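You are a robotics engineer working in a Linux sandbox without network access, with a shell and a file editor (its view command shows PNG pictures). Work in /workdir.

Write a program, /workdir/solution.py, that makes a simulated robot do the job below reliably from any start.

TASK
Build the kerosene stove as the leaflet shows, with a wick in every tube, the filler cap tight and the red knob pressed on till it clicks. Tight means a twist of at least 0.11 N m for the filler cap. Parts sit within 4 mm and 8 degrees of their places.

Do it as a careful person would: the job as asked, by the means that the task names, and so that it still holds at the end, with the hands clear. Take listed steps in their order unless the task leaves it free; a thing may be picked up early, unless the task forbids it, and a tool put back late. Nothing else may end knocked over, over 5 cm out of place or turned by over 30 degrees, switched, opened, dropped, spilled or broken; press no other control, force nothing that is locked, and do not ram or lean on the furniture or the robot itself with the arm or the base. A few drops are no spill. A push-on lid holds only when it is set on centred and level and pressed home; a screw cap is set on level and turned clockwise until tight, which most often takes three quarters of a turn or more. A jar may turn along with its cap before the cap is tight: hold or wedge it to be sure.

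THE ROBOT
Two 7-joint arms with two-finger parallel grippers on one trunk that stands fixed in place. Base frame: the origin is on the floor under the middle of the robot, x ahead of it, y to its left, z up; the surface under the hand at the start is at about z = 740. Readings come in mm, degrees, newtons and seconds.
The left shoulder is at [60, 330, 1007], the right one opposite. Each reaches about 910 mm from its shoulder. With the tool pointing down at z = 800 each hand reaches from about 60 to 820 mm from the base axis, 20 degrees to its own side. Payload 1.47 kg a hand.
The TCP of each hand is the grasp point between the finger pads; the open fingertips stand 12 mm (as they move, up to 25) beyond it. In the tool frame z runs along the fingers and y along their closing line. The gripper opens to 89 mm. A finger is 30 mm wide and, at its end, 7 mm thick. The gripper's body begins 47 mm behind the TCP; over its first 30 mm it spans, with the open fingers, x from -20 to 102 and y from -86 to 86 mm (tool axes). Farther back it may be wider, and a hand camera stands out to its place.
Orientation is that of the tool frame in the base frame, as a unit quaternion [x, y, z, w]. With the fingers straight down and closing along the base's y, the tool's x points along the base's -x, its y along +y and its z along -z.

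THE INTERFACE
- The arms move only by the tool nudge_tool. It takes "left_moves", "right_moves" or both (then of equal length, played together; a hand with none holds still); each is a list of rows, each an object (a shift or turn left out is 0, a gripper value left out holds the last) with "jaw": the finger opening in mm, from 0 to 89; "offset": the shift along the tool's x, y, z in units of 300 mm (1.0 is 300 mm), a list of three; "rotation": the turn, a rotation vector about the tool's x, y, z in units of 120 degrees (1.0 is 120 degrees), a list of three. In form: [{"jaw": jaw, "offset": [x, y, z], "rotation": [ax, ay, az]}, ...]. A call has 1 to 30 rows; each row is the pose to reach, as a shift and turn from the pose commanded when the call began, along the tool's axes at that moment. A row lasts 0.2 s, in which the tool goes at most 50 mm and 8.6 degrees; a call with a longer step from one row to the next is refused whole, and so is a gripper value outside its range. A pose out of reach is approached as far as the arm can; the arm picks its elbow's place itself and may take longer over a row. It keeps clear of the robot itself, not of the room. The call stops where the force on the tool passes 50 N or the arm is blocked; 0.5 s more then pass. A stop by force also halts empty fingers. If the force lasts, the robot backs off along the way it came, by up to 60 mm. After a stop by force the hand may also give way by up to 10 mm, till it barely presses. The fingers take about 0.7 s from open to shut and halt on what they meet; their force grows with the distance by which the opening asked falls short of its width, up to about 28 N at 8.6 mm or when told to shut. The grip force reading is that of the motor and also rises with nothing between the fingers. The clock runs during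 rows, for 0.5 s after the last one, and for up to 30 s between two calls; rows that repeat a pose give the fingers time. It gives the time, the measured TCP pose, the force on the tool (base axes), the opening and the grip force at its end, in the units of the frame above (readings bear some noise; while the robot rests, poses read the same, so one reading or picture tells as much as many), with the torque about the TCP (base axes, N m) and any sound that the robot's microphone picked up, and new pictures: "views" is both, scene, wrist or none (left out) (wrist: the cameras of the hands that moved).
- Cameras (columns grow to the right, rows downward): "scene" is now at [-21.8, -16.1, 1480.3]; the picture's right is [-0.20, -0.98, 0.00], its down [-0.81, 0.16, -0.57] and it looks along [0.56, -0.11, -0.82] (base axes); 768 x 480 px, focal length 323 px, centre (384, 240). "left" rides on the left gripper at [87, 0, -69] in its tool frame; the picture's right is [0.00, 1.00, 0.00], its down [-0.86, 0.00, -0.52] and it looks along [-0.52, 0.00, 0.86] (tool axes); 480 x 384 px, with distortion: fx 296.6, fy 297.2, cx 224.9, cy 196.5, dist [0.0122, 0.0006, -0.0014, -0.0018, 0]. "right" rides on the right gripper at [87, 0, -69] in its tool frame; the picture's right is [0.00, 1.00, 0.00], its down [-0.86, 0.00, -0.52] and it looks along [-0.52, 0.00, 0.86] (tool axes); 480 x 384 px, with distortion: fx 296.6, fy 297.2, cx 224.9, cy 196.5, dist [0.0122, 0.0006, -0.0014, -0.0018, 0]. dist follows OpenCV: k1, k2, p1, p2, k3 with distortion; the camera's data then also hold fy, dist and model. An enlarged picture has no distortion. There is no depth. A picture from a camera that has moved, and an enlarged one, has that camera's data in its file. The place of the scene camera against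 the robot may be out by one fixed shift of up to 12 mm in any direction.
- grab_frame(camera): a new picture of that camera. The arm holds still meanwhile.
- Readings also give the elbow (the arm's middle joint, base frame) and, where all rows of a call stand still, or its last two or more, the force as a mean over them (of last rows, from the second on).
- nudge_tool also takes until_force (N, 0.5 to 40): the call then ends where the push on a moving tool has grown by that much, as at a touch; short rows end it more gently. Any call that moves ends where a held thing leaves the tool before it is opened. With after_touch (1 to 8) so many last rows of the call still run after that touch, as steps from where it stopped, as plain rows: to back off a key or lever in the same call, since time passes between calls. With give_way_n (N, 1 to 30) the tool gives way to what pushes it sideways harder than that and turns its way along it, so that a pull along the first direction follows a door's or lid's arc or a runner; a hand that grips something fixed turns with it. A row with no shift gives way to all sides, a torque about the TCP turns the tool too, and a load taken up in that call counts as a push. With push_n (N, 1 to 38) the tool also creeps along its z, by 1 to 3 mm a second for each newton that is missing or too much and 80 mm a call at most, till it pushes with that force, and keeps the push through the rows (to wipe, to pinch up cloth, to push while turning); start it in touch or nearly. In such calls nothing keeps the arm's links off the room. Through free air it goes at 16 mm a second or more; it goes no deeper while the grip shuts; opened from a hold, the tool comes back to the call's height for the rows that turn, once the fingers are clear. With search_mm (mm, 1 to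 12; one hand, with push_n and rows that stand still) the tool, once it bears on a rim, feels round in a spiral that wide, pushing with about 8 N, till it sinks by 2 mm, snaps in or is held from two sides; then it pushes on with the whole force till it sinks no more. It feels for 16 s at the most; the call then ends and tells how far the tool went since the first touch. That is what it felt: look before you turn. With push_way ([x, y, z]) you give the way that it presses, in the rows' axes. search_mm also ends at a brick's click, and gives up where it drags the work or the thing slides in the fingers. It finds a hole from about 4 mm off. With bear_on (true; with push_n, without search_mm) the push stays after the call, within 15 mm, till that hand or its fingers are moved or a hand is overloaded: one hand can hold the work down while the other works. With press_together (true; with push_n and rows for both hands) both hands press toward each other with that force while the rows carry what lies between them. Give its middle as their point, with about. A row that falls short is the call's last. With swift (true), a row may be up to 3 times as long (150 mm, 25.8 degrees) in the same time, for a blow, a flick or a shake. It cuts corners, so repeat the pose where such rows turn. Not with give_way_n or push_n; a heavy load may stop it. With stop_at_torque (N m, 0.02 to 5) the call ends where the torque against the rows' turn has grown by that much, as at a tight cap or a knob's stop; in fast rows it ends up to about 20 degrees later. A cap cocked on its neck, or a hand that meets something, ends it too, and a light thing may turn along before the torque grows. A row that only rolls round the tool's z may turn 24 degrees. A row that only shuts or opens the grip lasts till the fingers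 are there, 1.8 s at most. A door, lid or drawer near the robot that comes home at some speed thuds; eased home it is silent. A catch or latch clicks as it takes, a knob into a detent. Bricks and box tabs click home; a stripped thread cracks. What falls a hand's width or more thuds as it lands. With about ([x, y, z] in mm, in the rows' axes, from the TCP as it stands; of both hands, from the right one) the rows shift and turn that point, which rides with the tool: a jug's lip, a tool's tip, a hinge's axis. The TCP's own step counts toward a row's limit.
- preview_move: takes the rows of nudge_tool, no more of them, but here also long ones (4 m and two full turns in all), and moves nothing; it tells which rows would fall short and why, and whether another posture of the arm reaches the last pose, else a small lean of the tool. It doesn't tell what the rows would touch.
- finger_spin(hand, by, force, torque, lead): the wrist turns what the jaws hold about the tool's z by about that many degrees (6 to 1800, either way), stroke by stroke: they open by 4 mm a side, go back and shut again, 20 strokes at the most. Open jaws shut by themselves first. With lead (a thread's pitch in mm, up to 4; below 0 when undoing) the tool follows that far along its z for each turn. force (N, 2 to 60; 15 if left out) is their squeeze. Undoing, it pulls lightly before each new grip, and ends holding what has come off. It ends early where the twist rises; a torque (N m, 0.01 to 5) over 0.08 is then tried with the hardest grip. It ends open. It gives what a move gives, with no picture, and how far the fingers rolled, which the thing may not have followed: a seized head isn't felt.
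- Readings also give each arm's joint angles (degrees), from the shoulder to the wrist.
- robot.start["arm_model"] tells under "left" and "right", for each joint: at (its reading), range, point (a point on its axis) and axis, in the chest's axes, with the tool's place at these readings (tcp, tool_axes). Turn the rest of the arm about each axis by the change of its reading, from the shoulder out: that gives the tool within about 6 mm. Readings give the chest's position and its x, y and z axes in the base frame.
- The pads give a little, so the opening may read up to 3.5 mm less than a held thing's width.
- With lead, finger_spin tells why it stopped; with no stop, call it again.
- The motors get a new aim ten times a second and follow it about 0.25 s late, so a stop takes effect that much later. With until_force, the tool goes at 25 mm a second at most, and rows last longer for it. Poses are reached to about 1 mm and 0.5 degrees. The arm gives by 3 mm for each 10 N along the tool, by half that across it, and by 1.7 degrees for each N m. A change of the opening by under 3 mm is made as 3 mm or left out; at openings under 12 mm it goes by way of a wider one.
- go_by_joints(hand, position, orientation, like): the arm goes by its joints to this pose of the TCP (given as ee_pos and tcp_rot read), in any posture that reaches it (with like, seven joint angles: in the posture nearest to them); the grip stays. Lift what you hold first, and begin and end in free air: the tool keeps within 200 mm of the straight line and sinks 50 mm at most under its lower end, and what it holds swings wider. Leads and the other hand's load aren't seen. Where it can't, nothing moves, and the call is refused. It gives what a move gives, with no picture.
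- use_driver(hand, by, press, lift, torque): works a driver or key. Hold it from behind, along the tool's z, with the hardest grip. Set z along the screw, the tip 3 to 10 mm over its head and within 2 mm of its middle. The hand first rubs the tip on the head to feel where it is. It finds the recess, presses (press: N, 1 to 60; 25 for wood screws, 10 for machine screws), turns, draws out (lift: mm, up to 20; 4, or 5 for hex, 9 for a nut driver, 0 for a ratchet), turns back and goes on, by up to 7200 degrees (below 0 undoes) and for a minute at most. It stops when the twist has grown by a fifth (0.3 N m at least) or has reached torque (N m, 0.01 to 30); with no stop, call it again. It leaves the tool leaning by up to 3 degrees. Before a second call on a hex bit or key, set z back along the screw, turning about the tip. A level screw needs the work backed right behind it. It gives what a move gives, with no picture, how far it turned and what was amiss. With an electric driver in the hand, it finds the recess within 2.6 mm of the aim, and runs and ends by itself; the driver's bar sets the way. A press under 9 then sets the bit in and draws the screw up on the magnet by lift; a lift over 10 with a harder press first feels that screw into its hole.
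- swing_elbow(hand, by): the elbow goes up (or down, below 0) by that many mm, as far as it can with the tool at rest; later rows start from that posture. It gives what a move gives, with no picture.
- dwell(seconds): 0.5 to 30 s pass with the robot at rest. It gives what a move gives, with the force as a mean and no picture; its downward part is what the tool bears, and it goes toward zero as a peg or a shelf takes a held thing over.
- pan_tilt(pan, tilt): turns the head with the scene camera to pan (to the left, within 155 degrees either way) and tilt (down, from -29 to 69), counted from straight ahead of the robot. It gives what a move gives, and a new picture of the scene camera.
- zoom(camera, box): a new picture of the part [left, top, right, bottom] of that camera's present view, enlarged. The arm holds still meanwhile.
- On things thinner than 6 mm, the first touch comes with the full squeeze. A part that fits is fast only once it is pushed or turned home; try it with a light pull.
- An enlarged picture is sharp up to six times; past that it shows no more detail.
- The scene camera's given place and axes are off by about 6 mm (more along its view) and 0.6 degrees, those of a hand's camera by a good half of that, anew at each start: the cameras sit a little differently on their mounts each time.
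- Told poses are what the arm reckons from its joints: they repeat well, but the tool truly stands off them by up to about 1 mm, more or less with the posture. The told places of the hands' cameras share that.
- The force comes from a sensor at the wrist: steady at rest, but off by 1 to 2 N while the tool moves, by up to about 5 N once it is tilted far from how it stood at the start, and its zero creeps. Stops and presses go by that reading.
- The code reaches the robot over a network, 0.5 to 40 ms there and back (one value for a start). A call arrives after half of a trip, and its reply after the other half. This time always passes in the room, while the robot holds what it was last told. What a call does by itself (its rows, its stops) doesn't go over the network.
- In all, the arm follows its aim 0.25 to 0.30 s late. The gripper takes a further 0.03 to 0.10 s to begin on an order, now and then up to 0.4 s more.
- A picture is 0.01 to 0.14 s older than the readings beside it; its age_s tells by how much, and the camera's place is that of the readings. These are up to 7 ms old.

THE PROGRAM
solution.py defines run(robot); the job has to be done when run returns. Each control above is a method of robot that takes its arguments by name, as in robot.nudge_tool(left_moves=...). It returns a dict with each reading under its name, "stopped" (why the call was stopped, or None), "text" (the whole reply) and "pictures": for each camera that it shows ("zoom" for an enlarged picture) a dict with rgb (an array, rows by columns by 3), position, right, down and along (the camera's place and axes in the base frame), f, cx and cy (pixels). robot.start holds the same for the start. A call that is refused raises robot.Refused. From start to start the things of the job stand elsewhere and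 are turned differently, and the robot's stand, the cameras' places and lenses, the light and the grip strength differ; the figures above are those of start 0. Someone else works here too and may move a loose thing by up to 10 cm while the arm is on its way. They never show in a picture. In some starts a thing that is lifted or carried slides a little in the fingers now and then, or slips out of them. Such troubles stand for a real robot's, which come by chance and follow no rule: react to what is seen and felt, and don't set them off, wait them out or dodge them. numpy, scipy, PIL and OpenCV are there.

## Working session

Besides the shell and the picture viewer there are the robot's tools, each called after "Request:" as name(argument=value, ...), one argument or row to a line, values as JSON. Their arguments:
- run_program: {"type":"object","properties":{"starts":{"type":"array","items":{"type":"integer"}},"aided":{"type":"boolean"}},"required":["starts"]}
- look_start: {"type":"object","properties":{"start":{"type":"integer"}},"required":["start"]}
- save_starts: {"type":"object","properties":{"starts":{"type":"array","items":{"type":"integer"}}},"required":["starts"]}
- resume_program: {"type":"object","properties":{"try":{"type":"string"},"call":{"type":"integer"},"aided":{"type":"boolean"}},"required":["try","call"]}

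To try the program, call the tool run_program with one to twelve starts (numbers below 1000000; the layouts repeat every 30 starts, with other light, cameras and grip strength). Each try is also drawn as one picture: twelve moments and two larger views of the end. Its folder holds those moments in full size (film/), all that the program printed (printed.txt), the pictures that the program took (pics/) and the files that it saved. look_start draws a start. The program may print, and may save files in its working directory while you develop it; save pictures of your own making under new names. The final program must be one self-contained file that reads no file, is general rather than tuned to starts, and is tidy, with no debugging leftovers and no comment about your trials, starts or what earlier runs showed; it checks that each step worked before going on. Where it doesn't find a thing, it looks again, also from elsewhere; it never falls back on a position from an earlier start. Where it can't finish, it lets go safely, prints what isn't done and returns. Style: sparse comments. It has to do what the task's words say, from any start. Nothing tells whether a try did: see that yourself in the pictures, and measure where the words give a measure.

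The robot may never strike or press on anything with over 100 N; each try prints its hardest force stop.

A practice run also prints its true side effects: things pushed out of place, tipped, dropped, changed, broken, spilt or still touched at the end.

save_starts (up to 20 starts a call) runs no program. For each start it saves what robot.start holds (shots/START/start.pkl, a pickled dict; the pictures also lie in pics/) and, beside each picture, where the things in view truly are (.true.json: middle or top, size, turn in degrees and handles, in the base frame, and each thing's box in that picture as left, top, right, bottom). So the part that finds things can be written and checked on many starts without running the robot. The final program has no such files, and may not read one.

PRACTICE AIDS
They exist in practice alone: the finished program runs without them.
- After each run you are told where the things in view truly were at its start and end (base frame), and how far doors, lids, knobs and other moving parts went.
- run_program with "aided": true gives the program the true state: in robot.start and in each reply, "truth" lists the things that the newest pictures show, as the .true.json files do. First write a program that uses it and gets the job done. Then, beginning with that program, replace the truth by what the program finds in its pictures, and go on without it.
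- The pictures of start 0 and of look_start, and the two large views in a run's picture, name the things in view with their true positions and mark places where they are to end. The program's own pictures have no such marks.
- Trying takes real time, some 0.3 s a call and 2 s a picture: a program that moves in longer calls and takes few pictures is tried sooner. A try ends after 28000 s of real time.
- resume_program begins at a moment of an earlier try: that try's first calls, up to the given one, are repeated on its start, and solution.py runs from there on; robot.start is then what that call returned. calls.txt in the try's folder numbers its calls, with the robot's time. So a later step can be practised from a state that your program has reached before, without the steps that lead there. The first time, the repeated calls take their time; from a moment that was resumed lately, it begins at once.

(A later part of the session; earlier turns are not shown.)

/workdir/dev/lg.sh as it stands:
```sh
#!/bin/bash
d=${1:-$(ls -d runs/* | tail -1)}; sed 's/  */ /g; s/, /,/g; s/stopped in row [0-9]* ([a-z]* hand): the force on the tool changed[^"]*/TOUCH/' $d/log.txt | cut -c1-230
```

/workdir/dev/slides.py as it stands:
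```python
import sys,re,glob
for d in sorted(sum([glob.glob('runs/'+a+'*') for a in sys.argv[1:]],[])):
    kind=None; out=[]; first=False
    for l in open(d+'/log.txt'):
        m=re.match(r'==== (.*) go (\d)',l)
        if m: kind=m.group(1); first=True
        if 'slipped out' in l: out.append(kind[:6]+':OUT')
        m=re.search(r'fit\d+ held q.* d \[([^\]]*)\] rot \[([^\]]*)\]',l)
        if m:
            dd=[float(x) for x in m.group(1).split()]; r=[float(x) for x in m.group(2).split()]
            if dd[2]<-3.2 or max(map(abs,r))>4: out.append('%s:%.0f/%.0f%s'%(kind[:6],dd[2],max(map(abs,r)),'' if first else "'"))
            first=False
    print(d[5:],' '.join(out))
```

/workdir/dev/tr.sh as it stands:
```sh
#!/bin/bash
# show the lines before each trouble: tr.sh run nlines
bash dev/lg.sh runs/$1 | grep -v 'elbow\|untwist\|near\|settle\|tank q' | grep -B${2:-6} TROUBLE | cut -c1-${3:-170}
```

```bash
cd /workdir && cat src/60_build.py
```

```text
# ---------------------------------------------------------------- planning

ANGLES = np.arange(0, 360, 10)
STEEPEST = 62


def tight_cost(gap, slack, tool):
    """How much a tool pose suffers from little room, little reach and its slant."""
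    if gap < 1 or slack < 3:
        return np.inf
    return 0.6 * max(0, 7 - gap) ** 2 + 0.25 * max(0, 45 - slack) + 0.175 * slant(tool)


def parting(grip):
    """The opening that lets go."""
    return max(12.0, grip.width + 7)


def withdrawn(kind, pose, grip, tool):
    """The tool drawn back from a grasp until the fingers are well clear of the part."""
    axis = pose[:3, 2] * np.sign(-pose[:3, 2] @ tool[:3, 2])
    way = axis if grip.offset or axis[2] > 0.9 else UP
    corners = carry(tool, [[x, 0, fingertip(grip.width)] for x in (-15.5, 15.5)])
    return shift(*way * ((carry(pose, kind.shape.cloud) @ way).max() - (corners @ way).min() + 22)) @ tool


@dataclass
class Plan:
    """Take is the tool in the frame of the part at pose. A stopover is a goal on the table instead of the seat."""
    cost: float
    arm: Arm
    pose: np.ndarray
    grip: Grip
    take: np.ndarray
    opening: float
    put: np.ndarray
    stopover: bool


class Planner:
    """Chooses hands and grasps for one part among the things on the bench."""

    def __init__(self, bench, part):
        self.bench, self.part, self.kind = bench, part, part.kind
        self.obstacles = bench.obstacles(part)
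        self.takings, self.puttings = {}, {}

    def taking(self, arm, pose, grip, take):
        """Cost and opening of a grasp."""
        tool, options = pose @ take, [(np.inf, 0)]
        if slant(tool) > STEEPEST or arm.slack(tool) < 3:
            return options[0]
        above = withdrawn(self.kind, pose, grip, tool)
        slack, floor = min(arm.slack(tool), arm.slack(above)), max(TABLE, self.kind.shape.lowest(pose))
        for spare, cost in (16, 0), (9, 5):
            opening = max(grip.width + spare, 12)
            cost += tight_cost(self.obstacles.gap(arm, tool, opening, floor), slack, tool)
            if (cost < min(options)[0] and hand_distance(take, opening, self.kind.shape.cloud) > 1
                    and self.obstacles.gap(arm, above, opening) > 3):
                options.append((cost, opening))
        return min(options)

    def putting(self, arm, grip, seat, tool, stopover=False):
        """Cost of a tool pose at the seat, and how far above it the part has to be let go."""
        kind, options = self.kind, [(np.inf, 0)]
        hover = shift(z=45 if stopover else kind.hovers[0]) @ tool
        slack = min(arm.slack(tool), arm.slack(hover) + 10) if slant(tool) < STEEPEST else 0
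        if slack < 13:
            return options[0]
        for rise in [0] if stopover else np.linspace(0, kind.guided - 2, 1 + int(kind.guided / 5)):
            gap = self.obstacles.gap(arm, shift(z=rise) @ tool, parting(grip))
            options.append((0.3 * rise + tight_cost(gap, slack, tool), rise))
            if gap > 7:
                break
        cost, rise = min(options)
        if cost < np.inf and kind.radius < 20 and not stopover:
            eye = (hover @ self.bench.cameras[arm.name].mount)[:3, 3]
            foot = carry(seat, [kind.hovers[0] * UP])
            end_on = kind.slender and norm(eye[:2] - foot[0, :2]) < 25
            cost += 12 * any(part.hides(foot, eye)[0] for part in self.bench.fitted) + 8 * end_on
        return cost, rise

    def grasps(self, pose, goal):
        """Grasps, each at all angles about the axis, that are not too steep at either end; the least steep first."""
        kind, grasps = self.kind, []
        either_end = [np.eye(4), kind.flip] if lean(pose) > 45 else [np.eye(4)]
        poses = [pose @ end for end in either_end[:1 + kind.reversible]]
        for pose, end, grip in itertools.product(poses, either_end[:1 + (kind.telltale is not None)], kind.grips):
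            if 45 < lean(pose) < 135:
                end = end @ turn(z=np.angle((pose @ end)[2, :2] @ [1, 1j], deg=True))
            for tilt, side in itertools.product(grip.tilts, (1, -1) if grip.offset else (1,)):
                takes = [end @ turn(z=angle) @ grip.pose(tilt, side) for angle in ANGLES]
                slants = [min(slant(place @ take) for take in takes) for place in (pose, goal)]
                if max(slants) < STEEPEST:
                    grasps.append((grip.cost + 3 * (tilt < 0), 0.175 * sum(slants), pose, grip, takes))
        return sorted(grasps, key=lambda grasp: grasp[0] + grasp[1])

    def plans(self, start, goal, stopover=False, wanted=2):
        """Ways to take the part from one pose to another, the best first."""
        plans = []
        for (base, least, pose, grip, takes), arm in itertools.product(self.grasps(start, goal), self.bench.arms):
            base += 0.02 * max(0, 150 - arm.side * pose[1, 3])
            if sum(plan.cost < base + least for plan in plans) >= wanted:
                continue
            key = arm, grip, (pose @ takes[0]).tobytes()
            if key not in self.takings:
                self.takings[key] = np.transpose([self.taking(arm, pose, grip, take) for take in takes])
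            starts, openings = self.takings[key]
            if starts.min() == np.inf:
                continue
            key = arm, grip, (goal @ takes[0]).round(3).tobytes()
            if key not in self.puttings:
                self.puttings[key] = np.array([self.putting(arm, grip, goal, goal @ take, stopover)[0] for take in takes])
            ends = self.puttings[key]
            here, there = (np.array([arm.winding(place @ take) for take in takes]) for place in (pose, goal))
            costs = (base + (starts + 0.01 * np.abs(here - arm.winding(arm.aim)))[:, None] + ends
                     + 0.03 * np.abs(here[:, None] - there))
            if self.kind.period:
                costs[(ANGLES[:, None] - ANGLES) % self.kind.period > 0] = np.inf
            i, j = np.unravel_index(costs.argmin(), costs.shape)
            if costs[i, j] < np.inf:
                plans.append(Plan(costs[i, j], arm, pose, grip, takes[i], openings[i], goal @ takes[j], stopover))
        return sorted(plans, key=lambda plan: plan.cost)

    def stopovers(self, seat):
        """Ways to set the part down so that it can go on to the seat, or be stood up, or at least has more room."""
        kind, pose, others = self.kind, self.part.pose, []
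        rests = [kind.rest()] + [kind.rest(90, angle) for angle in range(0, 360, 45) if kind.may_lie and lean(pose) > 45]
        for spot in self.bench.clearings(self.part):
            plans = []
            for rest in rests + [kind.rest(180)] * (kind.tumbles and lean(pose) > 130):
                there = shift(*spot) @ rest
                for plan in self.plans(pose, there, True, 1)[:1]:
                    others.append((plan, spot, there))
                    plans += [replace(plan, cost=plan.cost + onward.cost) for onward in self.plans(there, seat, False, 1)[:1]]
            yield from sorted(plans, key=lambda plan: plan.cost)
        others.sort(key=lambda other: other[0].cost)
        for plan, spot, there in others:
            upright = shift(*spot) @ rests[0]
            if lean(there) > 45 and self.plans(upright, seat, False, 1) and self.plans(there, upright, True, 1):
                yield plan
        yield from (plan for plan, spot, _ in others if norm(spot[:2] - self.part.middle[:2]) > 60)

    def choose(self, seat, shun):
        """The best plan that the arm can follow; after failures the first few come last."""
        plans = self.plans(self.part.pose, seat, False, 2 + shun)[:8]
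        for plan in itertools.chain(plans[shun:], plans[:shun], self.stopovers(seat)):
            log(f'plan {self.kind.name} cost {plan.cost:.1f} {plan.arm.name} slant {slant(plan.pose @ plan.take):.0f} {slant(plan.put):.0f} wind {plan.arm.winding(plan.pose @ plan.take):.0f} {plan.arm.winding(plan.put):.0f} open {plan.opening:.0f} level {plan.grip.level} stopover {plan.stopover} cpu {time.process_time():.0f}')  #DEV
            self.bench.ready(plan.arm)
            tool = plan.pose @ plan.take
            hover = shift(z=45 if plan.stopover else self.kind.hovers[0]) @ plan.put
            way = self.bench.way(plan.arm, withdrawn(self.kind, plan.pose, plan.grip, tool), plan.opening)
            if way and plan.arm.can_follow(*way, tool, hover, plan.put):
                return plan
        return None

    def pushers(self, angle):
        """Poses of the shut fingers behind the part, to push it toward that angle; the best first."""
        part, cloud, way, tools = self.part, self.part.cloud, np.r_[polar(1, angle), 0], []
        rear = shift(*(part.middle - way * ((part.middle - cloud) @ way).max())[:2], part.shape.lowest(part.pose))
        leans = [(0, 0)] + [polar(amount, toward) for amount in (15, 30) for toward in range(0, 360, 90)]
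        for (x, y), side, edge, behind, height in itertools.product(leans, (90, -90), (0, 13, -13), (20, 10), (4, 7, 11)):
            tool = (rear @ shift(*height * UP - behind * way) @ turn(z=angle + side) @ turn(x=x) @ tool_down(0, y)
                    @ shift(edge, 0, -fingertip(0)))
            if hand_distance(tool, 0, cloud) > 2:
                tools += [(0.4 * abs(edge) + height + 0.2 * slant(tool), arm, tool) for arm in self.bench.arms]
        return sorted(tools, key=lambda row: row[0])

    def room(self, pose):
        """How free the part would lie, and how deep it would reach into something."""
        things, boards = self.obstacles.rooms(self.kind, pose)
        room = min(things[3], max(things[0] - 15, things[-1]), 75) + 1.5 * min(boards[3:].min(), 18)
        return room, max(0, -things.min(), -boards.min() - 5.5)

    def shoves(self):
        """For each direction the push that frees the part most: cost, arm, first pose and shift; the best first."""
        part, shoves = self.part, []
        floor, farthest = part.shape.lowest(part.pose), max(20, self.bench.outside(part.middle) + 5)
        now, overlap = self.room(part.pose)
        for angle in np.angle(part.pose[:2, 2] @ [1, 1j], deg=True) + np.arange(0, 360, 90 if lean(part.pose) > 45 else 45):
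            pushers, options = self.pushers(angle), []
            for length in range(0, 190, 20):
                step, pushed = shift(*polar(length, angle)), shift(*polar(max(length - 10, 0), angle))
                room, clash = self.room(pushed @ part.pose)
                if clash > overlap + 2 or self.bench.outside(carry(pushed, part.middle)) > farthest:
                    break
                pushers = [(cost, arm, tool) for cost, arm, tool in pushers
                           if min(arm.slack(step @ tool), arm.slack(shift(z=70) @ step @ tool)) > 10
                           and self.obstacles.gap(arm, step @ tool, 0, floor) > 2.5]
                if room > now + 8:
                    options += [(cost + 0.1 * length - room, arm, tool, step) for cost, arm, tool in pushers]
            shoves += sorted(options, key=lambda option: option[0])[:1]
        return sorted(shoves, key=lambda shove: shove[0])


# ---------------------------------------------------------------- assembling

STEPS = ('red knob', 'filler cap', 'wick', 'inner sleeve', 'flame spreader', 'outer sleeve', 'heat shield', 'leg',
         'pot ring')
CAP_GRIP = Grip(30, 0, 11)
CAP_ON, CAP_TIGHT = 67, 61.5
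PECKS = ([(0, 0)] + [polar(1.3, angle) for angle in (0, 180, 60, 240, 120, 300)]
         + [polar(2.4, angle + half) for angle in (0, 30, 150, 60, 120, 90) for half in (0, 180)])
LEAD = 4.0
TWIST = 0.18


def held_fit(kind, arm, views, others):
    """A held part may have slid down in the fingers. It turns in them if it hangs by a wall or has met something."""
    axes, spin = shift(*carry(arm.pose, 17 * UP)) @ turn(z=heading(arm.pose)), 2 * bool(kind.period)
    taken, last = arm.pose @ arm.taken, arm.pose @ arm.hold
    close, wide = (([3, 2, 2.5, 2.5, 2, spin], [5, 3, 5, 5, 6, 2 * spin]) if arm.grip.offset
                   else ([2.2, 1.5, 1.0, 0.5, 0.8, 0], [3, 1.5, 4, 1, 6, 0]))
    loose = bool(arm.grip.offset or arm.felt or isinstance(arm.grip, FlankGrip))
    starts = [(shift(z=-slid) @ taken, close) for slid in range(0, 21, 5)] + [(last, close), (last, wide)] * loose
    fits = [Fit(kind.shape, start, axes, doubt, views, others).search().refine() for start, doubt in starts]

    def worth(fit):
        change = inverse(axes) @ fit.pose @ inverse(taken) @ axes
        odd = 0.007 * (np.r_[change[:3, 3], turn_of(change)] / np.maximum(wide if loose else close, 0.5)) ** 2
        if change[2, 3] < 0:
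            odd[2] = min(odd[2], 0.13 if kind.slender else 0.06)
        unfelt = min(0.02 * abs(arm.pose[2, 3] - fit.pose[2, 3] - arm.felt), 0.2) if arm.felt else 0
        return fit.quality() - odd.sum() - unfelt

    log('  slides', [(round(f.quality(), 2), round(float(worth(f)), 2)) for f in fits])  #DEV
    return max(fits, key=worth)


class Builder:
    def __init__(self, robot):
        self.robot = robot
        self.bench = Bench(robot)
        self.part = None
        self.failures = self.searches = self.shoved = self.stuck = 0
        self.clicked = False

    # -- the order of things

    def build(self):
        for arm in self.bench.arms:
            arm.move(arm.within_reach(shift(z=max(0, 1130 - arm.aim[2, 3])) @ arm.aim))
            arm.untwist()
        self.persist(self.bench.get_bearings)
        for kind in (KINDS[name] for name in STEPS):
            while self.free_seats(kind):
                self.persist(functools.partial(self.mount, kind), kind)

    def persist(self, step, kind=None):
        """Does a step; after a mishap it gets clear, looks again and has another go."""
        self.part, self.searches, self.shoved, self.stuck = None, 0, 0, 0
        for self.failures in range(9):
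            log(f'==== {kind and kind.name} go {self.failures} t {self.robot_time():.0f} cpu {time.process_time():.0f}')  #DEV
            try:
                if self.failures:
                    self.recover(kind)
                return step()
            except (Trouble, self.robot.Refused) as trouble:
                log('TROUBLE', trouble)  #DEV
                print(f'Trying again: {trouble}.')
        raise Hopeless('it failed again and again')

    def get_clear(self, keep_load):
        for arm in self.bench.arms:
            if arm.aim[2, 3] < 1040:
                arm.feel(arm.within_reach(shift(z=55) @ arm.aim), 8, 12)
            if arm.load and not keep_load:
                self.put_aside(arm)
            if not arm.load and arm.width < 20:
                arm.jaws(30)

    def recover(self, kind):
        """Gets the hands clear and finds out where the part in work has got to."""
        bench, part = self.bench, self.part
        self.get_clear(keep_load=self.failures % 2)
        if kind is None:
            return
        bench.find_tank(bench.look_over_table())
        if any(arm.load for arm in bench.arms):
            return
< truncated lines 283-354 >
...r _ in range(7):
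            parts = [part for part in self.bench.loose if part.kind is kind]
            if not parts:
                raise Trouble(f'no {kind.name} is to be seen')
            for self.part in sorted(parts, key=lambda part: (part.in_holder, norm(part.pose[:2, 3] - seat[:2, 3]))):
                planner = Planner(self.bench, self.part)
                plan = planner.choose(seat, self.failures // 2)
                if plan:
                    break
            if self.part.stray and (not plan or self.failures > 2 + self.shoved) and self.shove(planner):
                continue
            if not plan:
                raise Trouble(f'no hand can bring the {kind.name} to its place')
            arm, part = plan.arm, self.part
            part.pose = plan.pose
            self.bench.travel(arm, withdrawn(kind, part.pose, plan.grip, part.pose @ plan.take), plan.opening)
            self.bench.refit(part, arm)
            if planner.taking(arm, part.pose, plan.grip, plan.take)[0] < np.inf:
                self.pick_up(part, plan)
                if not plan.stopover:
                    return arm
                self.set_down(arm, plan.put)
        raise Trouble(f'there is no room to take the {kind.name}')

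    def shove(self, planner):
        """Pushes a part out of a tight place and looks where it has got to; tells whether there was a way."""
        bench, part, shoves = self.bench, planner.part, planner.shoves()
        if not shoves:
            return False
        _, arm, tool, step = shoves[self.stuck % len(shoves)]
        log('shove', part.kind.name, part.middle, arm.name, 'slant %.0f' % slant(tool), 'way', step[:2, 3], len(shoves))  #DEV
        bench.ready(arm)
        bench.travel(arm, shift(z=70) @ tool, 0)
        any(arm.feel(shift(z=height) @ tool, speed) for height, speed in ((5, 5), (-2.5, 1.5)))
        start = arm.pose
        if start[2, 3] < tool[2, 3] + 4:
            arm.feel(shift(z=0.3) @ step @ arm.aim, 4)
        moved = (arm.pose - start)[:3, 3]
        arm.move(shift(*70 * UP - 0.1 * moved) @ arm.aim, speed=10)
        self.shoved, self.stuck = self.shoved + 1, self.stuck + 1 if norm(moved) < 20 else 0
        bench.loose.remove(part)
        bench.survey([part.kind], part.middle + moved)
        return True

    def pick_up(self, part, plan):
        arm, grip, kind, tool = plan.arm, plan.grip, part.kind, part.pose @ plan.take
        above = withdrawn(kind, part.pose, grip, tool)
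        thin = isinstance(grip, FlankGrip) and kind.slender
        arm.move(above, rest=0)
        if arm.feel(shift(z=-3 * thin) @ tool, 5):
            if norm(arm.pose[:3, 3] - tool[:3, 3]) > 3.5:
                arm.move(above, speed=15)
                raise Trouble(f'the fingers met something on the way to the {kind.name}')
            arm.play([shift(z=0.5) @ arm.aim] * 2)
        if abs(arm.jaws(0) - grip.width) > 2.7:
            arm.jaws(plan.opening)
            arm.move(above, speed=15)
            raise Trouble(f'the fingers missed the {kind.name}')
        self.bench.loose.remove(part)
        arm.load, arm.grip, arm.felt = part, grip, None
        arm.hold = arm.taken = inverse(arm.aim) @ part.pose
        lift = part.pose[:3, 2] * (kind.holder.cloud[:, 2].max() + 22) if part.in_holder else 45 * UP
        part.in_holder = False
        arm.move(shift(*lift) @ arm.aim, speed=15, rest=0)

    def set_down(self, arm, tool):
        """Sets the held part on the table, with the tool about at that pose."""
        self.bench.travel(arm, shift(z=45) @ tool)
        if not arm.feel(shift(z=5) @ tool, 5) and not arm.feel(shift(z=-25) @ tool, 2):
            raise Trouble(f'the {arm.load.kind.name} finds no ground')
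        part = self.let_go(arm)
        part.pose, part.stray, part.examined = part.flat(), True, False

    def put_aside(self, arm):
        part = arm.load
        part.pose = arm.aim @ arm.hold
        planner, rest = Planner(self.bench, part), shift(*-part.middle[:2]) @ part.flat()
        for spot in self.bench.clearings(part):
            poses = [shift(*spot - part.shape.lowest(rest) * UP) @ turn(z=angle) @ rest for angle in ANGLES]
            costs = [planner.putting(arm, arm.grip, pose, pose @ inverse(arm.hold), True)[0] for pose in poses]
            tool = poses[np.argmin(costs)] @ inverse(arm.hold)
            if min(costs) < np.inf and (arm.twisted or self.bench.way(arm, shift(z=45) @ tool)):
                return self.set_down(arm, tool)
        raise Trouble(f'there is no place to put the {part.kind.name} aside')

    def let_go(self, arm):
        part, grip = arm.load, arm.grip
        part.pose = arm.pose @ arm.hold
        arm.load = None
        self.bench.loose.append(part)
        arm.jaws(parting(grip))
        arm.move(withdrawn(part.kind, part.pose, grip, arm.aim), speed=15)
        return part

    # -- fitting

    def measure_load(self, arm, seat):
        """Finds how the part lies in the fingers, in the same pictures as the tank."""
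        part, pose = arm.load, arm.pose @ arm.hold
        point = (carry(pose, part.kind.height * UP) + seat[:3, 3]) / 2
        views = self.bench.sight(arm, point, max(65 + 0.7 * part.kind.radius, 15 + point[2] - seat[2, 3]))
        fit = held_fit(part.kind, arm, views, self.bench.around(point, part))
        note_fit('held', fit, pose)  #DEV
        if fit.quality() < 0.3:
            raise Trouble(f'the {part.kind.name} is not as it was taken')
        arm.hold = inverse(arm.pose) @ fit.pose

    def line_up(self, arm, seat, hover):
        """Brings the held part over its seat, which is given in the tank's frame.
        Where the pictures keep disagreeing, a part held by its middle counts as it was taken."""
        tank = self.bench.tank
        for _ in range(4):
            self.measure_load(arm, tank.pose @ seat)
            goal = shift(z=hover) @ tank.pose @ seat @ inverse(arm.hold)
            miss = inverse(arm.pose @ arm.hold) @ goal @ arm.hold
            arm.move(goal, speed=10)
            if norm(miss[:3, 3]) < 3 and norm(turn_of(miss)) < 4:
                return
        if arm.grip.offset:
            raise Trouble(f'the {arm.load.kind.name} does not line up')
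        arm.hold = arm.taken
        arm.move(shift(z=hover + 15) @ tank.pose @ seat @ inverse(arm.hold), speed=10)

    def best_spin(self, arm, seat):
        """The seat turned so that the hand has most room, and how far above it the part has to be let go."""
        planner, options = Planner(self.bench, arm.load), []
        for spin in range(0, 360, planner.kind.period or 5):
            pose = self.bench.tank.pose @ seat @ turn(z=spin)
            tool = pose @ inverse(arm.hold)
            cost, rise = planner.putting(arm, arm.grip, pose, tool)
            options.append((cost + 0.03 * abs(arm.winding(tool) - arm.winding(arm.aim)), rise, spin))
        cost, rise, spin = min(options)
        log(f'spin cost {cost:.1f} rise {rise} spin {spin}')  #DEV
        if cost == np.inf:
            raise Trouble(f'the {planner.kind.name} cannot be set down as it is held')
        return seat @ turn(z=spin), rise

    def deliver(self, arm, seat):
        """Sets the held part on its seat; gives that seat as the part is turned."""
        bench, kind = self.bench, arm.load.kind

        def tool(height):
            return shift(z=height) @ bench.tank.pose @ seat @ inverse(arm.hold)

        for _ in range(3):
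            hold = arm.hold
            seat, rise = self.best_spin(arm, seat)
            bench.travel(arm, tool(kind.hovers[0]))
            self.line_up(arm, seat, kind.hovers[0])
            slid = inverse(hold) @ arm.hold
            if norm(slid[:3, 3]) < 5 and norm(turn_of(slid)) < 5:
                break
        for attempt in range(3):
            for hover in kind.hovers[1:]:
                if arm.feel(tool(hover), 5):
                    break
                self.line_up(arm, seat, hover)
            else:
                if self.lower(arm, tool(0), rise, PECKS[:(1, 7, 19, 19)[attempt + (kind.radius < 30)]]):
                    return seat
            arm.move(shift(z=tool(kind.hovers[0])[2, 3] - arm.aim[2, 3]) @ arm.aim, speed=10)
            self.line_up(arm, seat, kind.hovers[0])
        raise Trouble(f'the {kind.name} does not go onto its seat')

    def lower(self, arm, tool, rise, pecks):
        """Lowers the held part into its guide, a little aside each time that it meets the rim; tells whether it is in."""
        kind = arm.load.kind
        stages = (kind.entry + 4, 5), (max(kind.entry - 4, rise), 1.2), (rise - 1.0 * (not rise), 3)
        for i, peck in enumerate(pecks):
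            aside = shift(*carry(turn(z=heading(tool)), [*peck, 0])) @ tool
            if i:
                arm.move(shift(z=tool[2, 3] + stages[0][0] - arm.aim[2, 3]) @ arm.aim, speed=5, rest=0)
            any(arm.feel(shift(z=height) @ aside, speed) for height, speed in stages)
            height = arm.pose[2, 3] - tool[2, 3]
            log(f'lowered to {height:.1f} peck {i} off', (arm.pose - aside)[:2, 3])  #DEV
            slid, inside = (arm.pose @ (arm.taken - arm.hold))[2, 3], max(kind.guided, kind.entry - 7)
            if height <= min(inside, max(rise + 3, inside - slid)):
                return True
            arm.felt = tool[2, 3] - (tool @ arm.hold)[2, 3] + height - kind.entry
            if abs(height - kind.entry) > 4:
                break
        return False

    def sits(self, pose, seat):
        miss = inverse(self.bench.tank.pose @ seat) @ pose
        return norm(miss[:2, 3]) < 4 and -9 < miss[2, 3] < 4 and lean(miss) < 6

    def seen_seated(self, part, seat, views):
        """Tells whether the views show a part on a seat, and notes how it sits."""
        pose, spin = self.bench.tank.pose @ seat, 1.5 * bool(part.kind.period)
        near, far = (Fit(part.shape, pose, pose, doubt, views, self.bench.around(pose[:3, 3], part)).search().refine()
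                     for doubt in ([1.2, 1.2, 1, 0.7, 0.7, spin], [1.5, 1.5, 6, 2, 2, spin]))
        fit, least = (far, 0.45) if far.quality() > near.quality() + 0.05 else (near, 0.3)
        log(f'  near {near.quality():.2f} far {far.quality():.2f}')  #DEV
        note_fit('seated', fit, pose)  #DEV
        part.pose = fit.pose
        return fit.quality() > least and self.sits(fit.pose, seat)

    def check_seated(self, arm, part, seat):
        """Looks whether a part sits as it should, in doubt from all sides."""
        bench, radius = self.bench, 65 + 0.7 * part.kind.radius
        part.pose = bench.tank.pose @ seat
        if not self.seen_seated(part, seat, bench.sight(arm, part.middle, radius)):
            if not self.seen_seated(part, seat, bench.look_round(part.middle, radius)):
                raise Trouble(f'the {part.kind.name} does not sit in its place')

    def press_home(self, arm):
        start, zero = arm.aim, min(arm.read('ft_force')[2], 4)
        for depth in np.arange(2, 15, 2.0):
            arm.play([shift(z=-depth) @ start] * 2)
            self.clicked = any(sound in arm.reply['text'] for sound in ('snap', 'click'))
            if self.clicked or arm.read('ft_force')[2] - zero > 32:
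                break
        arm.play([shift(z=0.5) @ arm.pose] * 2)
        if not self.clicked:
            raise Trouble('the red knob does not click')

    # -- the filler cap

    def screw_stroke(self, neck):
        """The arm, the first tool pose and the length of the best stroke at the cap."""
        obstacles, best = self.bench.obstacles(self.part), (0, None, None, 0)
        for tilt, arm in itertools.product(CAP_GRIP.tilts, self.bench.arms):
            tools = [neck @ turn(z=-angle) @ CAP_GRIP.pose(tilt) for angle in ANGLES]
            free = [min(arm.slack(tool), arm.slack(shift(z=45) @ tool)) > 8
                    and obstacles.gap(arm, shift(z=-3) @ tool, CAP_GRIP.width + 10) > 2.5 for tool in tools] * 2
            for i, tool in enumerate(tools):
                steps = min((free[i:] + [False]).index(False) - 1, 15)
                worth = (10 * steps * (1 - abs(tilt) / 120) - 0.05 * norm(arm.aim[:3, 3] - neck[:3, 3])
                         - 0.02 * abs(arm.winding(tool) - 180 - 5 * steps) + 100)
                if steps > 1 and worth > best[0]:
                    best = worth, arm, tool, 10 * steps
        if not best[1]:
            raise Trouble('no hand can turn the filler cap')
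        return best[1:]

    def stroke(self, arm, start, length, axis):
        """Turns the cap clockwise by that much at most; tells whether it bears the twist."""
        def at(angle, sink):
            return shift(*axis[:2], -sink) @ turn(z=-angle) @ shift(*-axis[:2]) @ start

        def twist():
            return (arm.read('ft_torque') + np.cross((arm.pose[:3, 3] - axis) / 1000, arm.read('ft_force')))[2]

        zero, angle = twist(), 0
        if abs(arm.jaws(0) - CAP_GRIP.width) > 2.7:
            raise Trouble('the fingers missed the filler cap')
        while angle < length - 2:
            angles = np.linspace(angle, length, int((length - angle) / 7.5) + 2)[1:]
            stop = arm.play([at(a, 1.2 + LEAD * a / 360) for a in angles], stop_at_torque=0.09)
            if not stop:
                break
            angle = max(angle, (heading(start) - heading(arm.pose) + 20) % 360 - 20)
            sink = start[2, 3] - arm.pose[2, 3]
            for _ in range(8):
                angle += 1.5
                arm.play([at(angle, sink)] * 3)
                log(f'   twist {twist() - zero:.3f}')  #DEV
                if twist() - zero > TWIST:
                    return True
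        return False

    def tighten(self, cap):
        bench, seat = self.bench, self.seats(cap.kind)[0]
        arm, start, length = self.screw_stroke(bench.tank.pose @ seat)
        log('stroke', arm.name, slant(start), arm.winding(start), length)  #DEV
        bench.ready(arm)
        bench.travel(arm, shift(z=45) @ start, 40)
        start = inverse(bench.tank.pose) @ start
        bench.sight(arm, cap.middle, 80)
        start, axis = bench.tank.pose @ start, (bench.tank.pose @ seat)[:3, 3]
        arm.move(shift(z=45) @ start)
        if arm.feel(start, 5):
            raise Trouble('the fingers met something on the way to the filler cap')
        for _ in range(int(1500 / length) + 1):
            try:
                if self.stroke(arm, start, length, axis):
                    break
            finally:
                arm.jaws(40)
            arm.move(start)
        else:
            raise Trouble('the filler cap does not get tight')
        arm.move(shift(z=45) @ arm.aim, speed=15)
        self.check_seated(arm, cap, shift(z=CAP_TIGHT - CAP_ON) @ seat)

    def robot_time(self):  #DEV
        return max(a.reply['time'] for a in self.bench.arms)  #DEV


def run(robot):
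    builder = Builder(robot)
    try:
        builder.build()
    except (Hopeless, Trouble, robot.Refused) as trouble:
        print(f'Stopping: {trouble}.')
    builder.finish()
```

Request:
run_program(
  starts=[159,174,189,153,154,155],
)

```text
start 159: the program ran to its end; ended at 1126 s after 725 calls; force stops 0; side effects: none; picture: runs/029_start159/film.png
truly, at the start (base frame, mm): stove tank middle [723.0, 12.0, 790.0], turned -90.0 degrees; wick middle [552.0, 411.0, 776.0], turned -93.0 degrees; wick middle [550.0, 371.0, 776.0], turned -93.0 degrees; wick middle [547.0, 331.0, 776.0], turned -93.0 degrees; wick middle [545.0, 291.0, 776.0], turned -93.0 degrees; wick middle [542.0, 251.0, 776.0], turned -93.0 degrees; wick middle [594.0, 408.0, 776.0], turned -93.0 degrees; wick middle [592.0, 369.0, 776.0], turned -93.0 degrees; wick middle [589.0, 329.0, 776.0], turned -93.0 degrees; wick middle [587.0, 289.0, 776.0], turned -93.0 degrees; wick middle [584.0, 249.0, 776.0], turned -93.0 degrees; inner sleeve middle [855.0, -164.0, 788.0], turned -53.0 degrees; outer sleeve middle [563.0, -367.0, 799.0], turned -161.0 degrees; heat shield middle [756.0, -390.0, 806.0], turned 25.0 degrees; flame spreader middle [712.0, -214.0, 762.0], turned 147.0 degrees; stove leg middle [550.0, -180.0, 818.0], turned -90.0 degrees
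truly, at the end (base frame, mm): stove tank middle [721.0, 10.0, 790.0], turned -90.0 degrees; wick middle [677.0, 11.0, 838.0], turned -125.0 degrees; wick middle [686.0, 36.0, 838.0], turned -123.0 degrees; wick middle [708.0, -31.0, 838.0], turned -143.0 degrees; wick middle [735.0, 52.0, 838.0], turned -114.0 degrees; wick middle [757.0, -16.0, 838.0], turned -146.0 degrees; wick middle [686.0, -15.0, 838.0], turned -134.0 degrees; wick middle [708.0, 52.0, 838.0], turned -124.0 degrees; wick middle [734.0, -32.0, 838.0], turned -96.0 degrees; wick middle [757.0, 36.0, 838.0], turned -142.0 degrees; wick middle [765.0, 10.0, 838.0], turned -145.0 degrees; inner sleeve middle [722.0, 10.0, 853.0], turned -74.0 degrees; outer sleeve middle [722.0, 10.0, 853.0], turned -129.0 degrees; heat shield middle [721.0, 10.0, 852.0], turned 54.0 degrees; flame spreader middle [723.0, 9.0, 901.0], turned 117.0 degrees; stove leg middle [674.0, -72.0, 864.0], turned -87.0 degrees
The stove is built.

start 174: the program ran to its end; ended at 1053 s after 668 calls; force stops 0; side effects: none; picture: runs/029_start174/film.png
truly, at the start (base frame, mm): stove tank middle [486.0, -95.0, 790.0], turned -100.0 degrees; wick middle [367.0, 314.0, 776.0], turned -94.0 degrees; wick middle [364.0, 274.0, 776.0], turned -94.0 degrees; wick middle [361.0, 234.0, 776.0], turned -94.0 degrees; wick middle [359.0, 194.0, 776.0], turned -94.0 degrees; wick middle [356.0, 154.0, 776.0], turned -94.0 degrees; wick middle [409.0, 311.0, 776.0], turned -94.0 degrees; wick middle [406.0, 271.0, 776.0], turned -94.0 degrees; wick middle [403.0, 231.0, 776.0], turned -94.0 degrees; wick middle [400.0, 191.0, 776.0], turned -94.0 degrees; wick middle [397.0, 151.0, 776.0],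 turned -94.0 degrees; inner sleeve middle [720.0, -200.0, 782.0], turned -157.0 degrees; outer sleeve middle [357.0, -523.0, 796.0], turned -123.0 degrees; heat shield middle [671.0, -460.0, 804.0], turned -44.0 degrees; flame spreader middle [513.0, -290.0, 762.0], turned -90.0 degrees; stove leg middle [350.0, -280.0, 818.0], turned -90.0 degrees
truly, at the end (base frame, mm): stove tank middle [486.0, -95.0, 790.0], turned -100.0 degrees; wick middle [443.0, -87.0, 838.0], turned -145.0 degrees; wick middle [455.0, -63.0, 838.0], turned -124.0 degrees; wick middle [479.0, -51.0, 838.0], turned -119.0 degrees; wick middle [506.0, -56.0, 838.0], turned -114.0 degrees; wick middle [526.0, -75.0, 838.0], turned -104.0 degrees; wick middle [446.0, -114.0, 838.0], turned -145.0 degrees; wick middle [465.0, -133.0, 838.0], turned -134.0 degrees; wick middle [492.0, -138.0, 838.0], turned -124.0 degrees; wick middle [516.0, -127.0, 838.0], turned -119.0 degrees; wick middle [530.0, -102.0, 838.0], turned -110.0 degrees; inner sleeve middle [487.0, -94.0, 853.0], turned -137.0 degrees; outer sleeve middle [486.0, -94.0, 853.0], turned -63.0 degrees; heat shield middle [485.0, -95.0, 852.0], turned -5.0 degrees; flame spreader middle [487.0, -94.0, 901.0], turned -65.0 degrees; stove leg middle [425.0, -167.0, 864.0], turned -66.0 degrees
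Trying again: the flame spreader is not where it was.
The stove is built.

start 189: the program ran to its end; ended at 1119 s after 699 calls; force stops 0; side effects: none; picture: runs/029_start189/film.png
truly, at the start (base frame, mm): stove tank middle [723.0, 12.0, 790.0], turned -90.0 degrees; wick middle [552.0, 411.0, 776.0], turned -93.0 degrees; wick middle [550.0, 371.0, 776.0], turned -93.0 degrees; wick middle [547.0, 331.0, 776.0], turned -93.0 degrees; wick middle [545.0, 291.0, 776.0], turned -93.0 degrees; wick middle [543.0, 251.0, 776.0], turned -93.0 degrees; wick middle [594.0, 408.0, 776.0], turned -93.0 degrees; wick middle [592.0, 368.0, 776.0], turned -93.0 degrees; wick middle [589.0, 328.0, 776.0], turned -93.0 degrees; wick middle [587.0, 288.0, 776.0], turned -93.0 degrees; wick middle [584.0, 248.0, 776.0], turned -93.0 degrees; inner sleeve middle [855.0, -164.0, 788.0], turned -53.0 degrees; outer sleeve middle [563.0, -367.0, 799.0], turned -161.0 degrees; heat shield middle [756.0, -390.0, 806.0], turned 25.0 degrees; flame spreader middle [712.0, -214.0, 762.0], turned 147.0 degrees; stove leg middle [550.0, -180.0, 818.0], turned -90.0 degrees
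truly, at the end (base frame, mm): stove tank middle [693.0, 9.0, 790.0], turned -90.0 degrees; wick middle [649.0, 8.0, 838.0], turned -133.0 degrees; wick middle [657.0, -18.0, 838.0], turned -128.0 degrees; wick middle [680.0, -33.0, 838.0], turned -118.0 degrees; wick middle [706.0, -33.0, 838.0], turned -97.0 degrees; wick middle [728.0, -18.0, 838.0], turned -145.0 degrees; wick middle [657.0, 35.0, 838.0], turned -128.0 degrees; wick middle [679.0, 50.0, 838.0], turned -123.0 degrees; wick middle [706.0, 51.0, 838.0], turned -114.0 degrees; wick middle [729.0, 34.0, 838.0], turned -109.0 degrees; wick middle [736.0, 8.0, 838.0], turned -128.0 degrees; outer sleeve middle [692.0, 9.0, 853.0], turned -124.0 degrees; heat shield middle [693.0, 8.0, 852.0], turned 59.0 degrees; flame spreader middle [694.0, 9.0, 901.0], turned 147.0 degrees; stove leg middle [645.0, 91.0, 864.0], turned -68.0 degrees; stove leg middle [645.0, -74.0, 864.0], turned -91.0 degrees
Trying again: the tank is not where it was.
The stove is built.

start 153: the program ran to its end; ended at 989 s after 622 calls; force stops 0; side effects: none; picture: runs/029_start153/film.png
truly, at the start (base frame, mm): stove tank middle [485.0, 11.0, 790.0], turned -91.0 degrees; wick middle [302.0, 401.0, 776.0], turned -91.0 degrees; wick middle [301.0, 361.0, 776.0], turned -91.0 degrees; wick middle [300.0, 321.0, 776.0], turned -91.0 degrees; wick middle [299.0, 281.0, 776.0], turned -91.0 degrees; wick middle [298.0, 241.0, 776.0], turned -91.0 degrees; wick middle [344.0, 400.0, 776.0], turned -91.0 degrees; wick middle [343.0, 360.0, 776.0], turned -91.0 degrees; wick middle [342.0, 320.0, 776.0], turned -91.0 degrees; wick middle [341.0, 280.0, 776.0], turned -91.0 degrees; wick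 middle [340.0, 240.0, 776.0], turned -91.0 degrees; inner sleeve middle [608.0, -214.0, 788.0], turned 5.0 degrees; outer sleeve middle [378.0, -423.0, 799.0], turned -106.0 degrees; heat shield middle [555.0, -401.0, 804.0], turned -171.0 degrees; flame spreader middle [450.0, -228.0, 762.0], turned 137.0 degrees; stove leg middle [289.0, -176.0, 818.0], turned -93.0 degrees
truly, at the end (base frame, mm): stove tank middle [485.0, 11.0, 790.0], turned -91.0 degrees; wick middle [499.0, 52.0, 838.0], turned -113.0 degrees; wick middle [448.0, -14.0, 838.0], turned -148.0 degrees; wick middle [470.0, -31.0, 838.0], turned -138.0 degrees; wick middle [498.0, -31.0, 838.0], turned -123.0 degrees; wick middle [520.0, -16.0, 838.0], turned -123.0 degrees; wick middle [530.0, 10.0, 838.0], turned -108.0 degrees; inner sleeve middle [485.0, 11.0, 853.0], turned 33.0 degrees; outer sleeve middle [485.0, 11.0, 853.0], turned -48.0 degrees; heat shield middle [485.0, 12.0, 852.0], turned -121.0 degrees; flame spreader middle [485.0, 11.0, 901.0], turned 160.0 degrees; stove leg middle [436.0, -71.0, 864.0], turned -91.0 degrees; stove leg middle [440.0, 94.0, 864.0], turned -73.0 degrees; stove leg middle [580.0, 8.0, 864.0], turned -85.0 degrees; pot ring middle [485.0, 11.0, 933.0], turned -92.0 degrees; filler cap middle [530.0, -72.0, 810.0], turned 6.0 degrees
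The stove is built.

start 154: the program ran to its end; ended at 986 s after 608 calls; force stops 0; side effects: none; picture: runs/029_start154/film.png
truly, at the start (base frame, mm): stove tank middle [549.0, -61.0, 790.0], turned -91.0 degrees; wick middle [395.0, 355.0, 776.0], turned -90.0 degrees; wick middle [395.0, 315.0, 776.0], turned -90.0 degrees; wick middle [395.0, 275.0, 776.0], turned -90.0 degrees; wick middle [395.0, 235.0, 776.0], turned -90.0 degrees; wick middle [395.0, 195.0, 776.0], turned -90.0 degrees; wick middle [437.0, 355.0, 776.0], turned -90.0 degrees; wick middle [437.0, 315.0, 776.0], turned -90.0 degrees; wick middle [437.0, 275.0, 776.0], turned -90.0 degrees; wick middle [437.0, 235.0, 776.0], turned -90.0 degrees; wick middle [437.0, 195.0, 776.0], turned -90.0 degrees; inner sleeve middle [470.0, -314.0, 791.0], turned 162.0 degrees; outer sleeve middle [421.0, -488.0, 797.0], turned -137.0 degrees; heat shield middle [644.0, -413.0, 806.0], turned 175.0 degrees; flame spreader middle [563.0, -240.0, 762.0], turned -90.0 degrees; stove leg middle [400.0, -230.0, 818.0], turned -90.0 degrees
truly, at the end (base frame, mm): stove tank middle [550.0, -61.0, 790.0], turned -91.0 degrees; wick middle [506.0, -61.0, 838.0], turned -141.0 degrees; wick middle [514.0, -34.0, 838.0], turned -125.0 degrees; wick middle [536.0, -19.0, 838.0], turned -116.0 degrees; wick middle [563.0, -20.0, 838.0], turned -111.0 degrees; wick middle [586.0, -36.0, 838.0], turned -100.0 degrees; wick middle [513.0, -86.0, 838.0], turned -135.0 degrees; wick middle [535.0, -103.0, 838.0], turned -131.0 degrees; wick middle [562.0, -104.0, 838.0], turned -120.0 degrees; wick middle [585.0, -88.0, 838.0], turned -115.0 degrees; wick middle [593.0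, -63.0, 838.0], turned -107.0 degrees; inner sleeve middle [550.0, -61.0, 853.0], turned -175.0 degrees; outer sleeve middle [549.0, -61.0, 853.0], turned -87.0 degrees; heat shield middle [550.0, -61.0, 852.0], turned -145.0 degrees; flame spreader middle [549.0, -61.0, 901.0], turned -71.0 degrees; stove leg middle [501.0, -143.0, 864.0], turned -91.0 degrees
The stove is built.

start 155: the program ran to its end; ended at 1050 s after 650 calls; force stops 0; side effects: none; picture: runs/029_start155/film.png
truly, at the start (base frame, mm): stove tank middle [520.0, -51.0, 790.0], turned -93.0 degrees; wick middle [387.0, 350.0, 776.0], turned -89.0 degrees; wick middle [388.0, 310.0, 776.0], turned -89.0 degrees; wick middle [389.0, 270.0, 776.0], turned -89.0 degrees; wick middle [390.0, 230.0, 776.0], turned -89.0 degrees; wick middle [390.0, 190.0, 776.0], turned -89.0 degrees; wick middle [429.0, 351.0, 776.0], turned -89.0 degrees; wick middle [430.0, 311.0, 776.0], turned -89.0 degrees; wick middle [431.0, 271.0, 776.0], turned -89.0 degrees; wick middle [432.0, 231.0, 776.0], turned -89.0 degrees; wick middle [432.0, 191.0, 776.0], turned -89.0 degrees; inner sleeve middle [795.0, -73.0, 782.0], turned -179.0 degrees; outer sleeve middle [402.0, -456.0, 797.0], turned 95.0 degrees; heat shield middle [656.0, -431.0, 806.0], turned 6.0 degrees; flame spreader middle [563.0, -240.0, 762.0], turned -90.0 degrees; stove leg middle [400.0, -230.0, 818.0], turned -90.0 degrees
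truly, at the end (base frame, mm): stove tank middle [520.0, -51.0, 790.0], turned -93.0 degrees; wick middle [476.0, -49.0, 838.0], turned -132.0 degrees; wick middle [486.0, -24.0, 838.0], turned -128.0 degrees; wick middle [509.0, -8.0, 838.0], turned -117.0 degrees; wick middle [536.0, -11.0, 838.0], turned -108.0 degrees; wick middle [557.0, -28.0, 838.0], turned -102.0 degrees; wick middle [482.0, -75.0, 838.0], turned -137.0 degrees; wick middle [504.0, -92.0, 838.0], turned -127.0 degrees; wick middle [531.0, -94.0, 838.0], turned -122.0 degrees; wick middle [554.0, -79.0, 838.0], turned -113.0 degrees; wick middle [564.0, -54.0, 838.0], turned -107.0 degrees; inner sleeve middle [520.0, -52.0, 853.0], turned 178.0 degrees; outer sleeve middle [520.0, -50.0, 853.0], turned 152.0 degrees; heat shield middle [519.0, -52.0, 852.0], turned 42.0 degrees; flame spreader middle [521.0, -52.0, 901.0], turned -68.0 degrees; stove leg middle [468.0, -130.0, 864.0], turned -88.0 degrees
The stove is built.
```

```bash
cd /workdir && bash dev/tr.sh 029_start189 8 200; bash dev/tr.sh 029_start174 5 200; python3 dev/slides.py 029; sed -n 280,358p src/60_build.py
```

```text
 play3 t 218.3 l [530.8,101.0,818.1] y-91 l45 F [-0.4,-0.4,-0.5] Tz -0.03 w 42.9 q [56,44,-21,86,-20,79,134] b58 e [0.1 0.1 0.2] 
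 play12 t 221.3 l [531.0,101.1,771.9] y-91 l45 F [-0.7,-0.5,-0.3] Tz -0.06 w 42.9 q [55,49,-20,86,-19,75,136] b56 e [ 0.3 0.2 -0.1] 
 play3 t 222.9 l [531.0,101.2,772.1] y-91 l44 F [-0.8,-1.1,-0.3] Tz -0.04 w 27.7 q [55,48,-20,86,-19,75,136] b56 e [0.3 0.3 0.1] 
 play5 t 224.5 l [530.5,100.8,817.2] y-91 l44 F [-0.5,-0.5,-0.7] Tz -0.04 w 27.7 q [56,44,-21,87,-20,79,134] b58 e [-0.2 -0.1 0.2] 
spin cost 7.2 rise 0.0 spin 100
 way left at 878 2 2 to [624.36 28.78 858.04]
 preview every row is in reach
 play23 t 229.9 l [624.7,28.9,858.9] y-80 l39 F [0.6,0.8,1.9] Tz -0.02 w 27.7 q [17,30,3,102,55,39,78] b18 e [0.3 0.1 0.9] 
TROUBLE the tank is not where it was
 preview every row is in reach
 way right at 937 2 2 to [ 512.38 -290.71 819.4 ]
 preview every row is in reach
 play14 t 693.8 r [512.9,-290.4,818.9] y130 l0 F [-0.2,0.2,0.0] Tz -0.01 w 34.1 q [-16,11,21,131,-6,38,59] b38 e [ 0.5 0.3 -0.5] 
 fit97 refit q 0.05 [('r',138,0.07),('s',106,0.02)] at [ 510.32 -290.31 749.06] d [-1.94 0.31 0.95] rot [-0.1 -0.1 -0. ] lean 0.0 sd [0.52 0.5 0.19 0.1 0.1 ]
TROUBLE the flame spreader is not where it was
029_start153 
029_start154 
029_start155 filler:-0/8' pot ri:-4/2
029_start159 heat s:-8/2' leg:-18/0
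029_start174 pot ri:-4/2
029_start189 pot ri:-5/2
        bench.find_tank(bench.look_over_table())
        if any(arm.load for arm in bench.arms):
            return
        seat, spot = self.free_seats(kind)[0], part and part.middle
        point = carry(bench.tank.pose @ seat, kind.height / 2 * UP)
        at_seat = part is not None and norm(spot[:2] - point[:2]) < 40
        if part in bench.loose and (at_seat or self.failures > 1):
            bench.loose.remove(part)
        if at_seat and self.seen_seated(part, seat, bench.look_round(point, 65 + 0.7 * kind.radius)):
            bench.loose.append(part)
        else:
            bench.survey([kind], spot)
            self.searches += bench.missing(kind) == len(self.free_seats(kind))
            if self.searches > 1:
                raise Hopeless(f'the {kind.name} is nowhere to be seen')

    def finish(self):
        """Lets go, clears the hands away and says what is left to do."""
        for step in (lambda: self.get_clear(False), *(functools.partial(self.bench.park, arm) for arm in self.bench.arms)):
            with contextlib.suppress(Trouble, self.robot.Refused):
                step()
        fitted = [part.kind.name for part in self.bench.fitted]
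        left = [f'{KINDS[name].count - fitted.count(name)} x {name}' for name in STEPS if fitted.count(name) < KINDS[name].count]
        print('Not done: ' + ', '.join(left) + '.' if left else 'The stove is built.')

    def seats(self, kind):
        """Where the parts of a kind belong, in the tank's frame."""
        def fitted(name):
            return [part.seat for part in self.bench.fitted if part.kind.name == name]

        if kind.name == 'flame spreader':
            return [shift(*carry(fitted('inner sleeve')[0], 85 * UP)[:2], 148)]
        if kind.name == 'pot ring':
            tips = np.array([carry(seat, 130 * UP)[:2] for seat in fitted('leg')])
            middle = tips.mean(0)
            return [shift(*middle, 180) @ turn(z=np.angle((((tips - middle) @ [1, 1j]) ** 3).sum(), deg=True) / 3)]
        radius, angles, z = {
            'red knob': (RIM_CIRCLE, [0], 65), 'filler cap': (RIM_CIRCLE, [NECK_ANGLE], CAP_ON),
            'wick': (WICK_CIRCLE, TUBE_ANGLES, 71), 'inner sleeve': (0, [0], 71), 'outer sleeve': (0, [0], 63),
            'heat shield': (0, [0], 55), 'leg': (RIM_CIRCLE, SOCKET_ANGLES, 55)}[kind.name]
        return [shift(*polar(radius, angle), z) for angle in angles]

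    def free_seats(self, kind):
        """The farthest first."""
        taken = [part.seat for part in self.bench.fitted if part.kind is kind]
        free = [seat for seat in self.seats(kind) if all(norm(seat[:2, 3] - other[:2, 3]) > 10 for other in taken)]
        return sorted(free, key=lambda seat: -(self.bench.tank.pose @ seat)[0, 3])

    def mount(self, kind):
        """Fits one more part of a kind."""
        bench = self.bench
        placed = [part for part, seat in itertools.product(bench.loose, self.free_seats(kind))
                  if part.kind is kind and self.sits(part.pose, seat) and (self.clicked or kind.name != 'red knob')]
        self.part = part = placed[0] if placed else self.place(kind, self.free_seats(kind)[0])
        if kind.name == 'filler cap':
            self.tighten(part)
        part.seat = inverse(bench.tank.pose) @ part.pose
        bench.loose.remove(part)
        bench.fitted.append(part)

    def place(self, kind, seat):
        held = [arm for arm in self.bench.arms if arm.load]
        arm = held[0] if held else self.fetch(kind, self.bench.tank.pose @ seat)
        seat = self.deliver(arm, seat)
        if kind.name == 'red knob':
            self.press_home(arm)
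        part = self.let_go(arm)
        self.check_seated(arm, part, seat)
        return part

    # -- picking up and setting aside

    def fetch(self, kind, seat):
        """Picks a part up so that it can go on its seat; gives the arm that holds it."""
        for _ in range(7):
            parts = [part for part in self.bench.loose if part.kind is kind]
            if not parts:
                raise Trouble(f'no {kind.name} is to be seen')
            for self.part in sorted(parts, key=lambda part: (part.in_holder, norm(part.pose[:2, 3] - seat[:2, 3]))):
```

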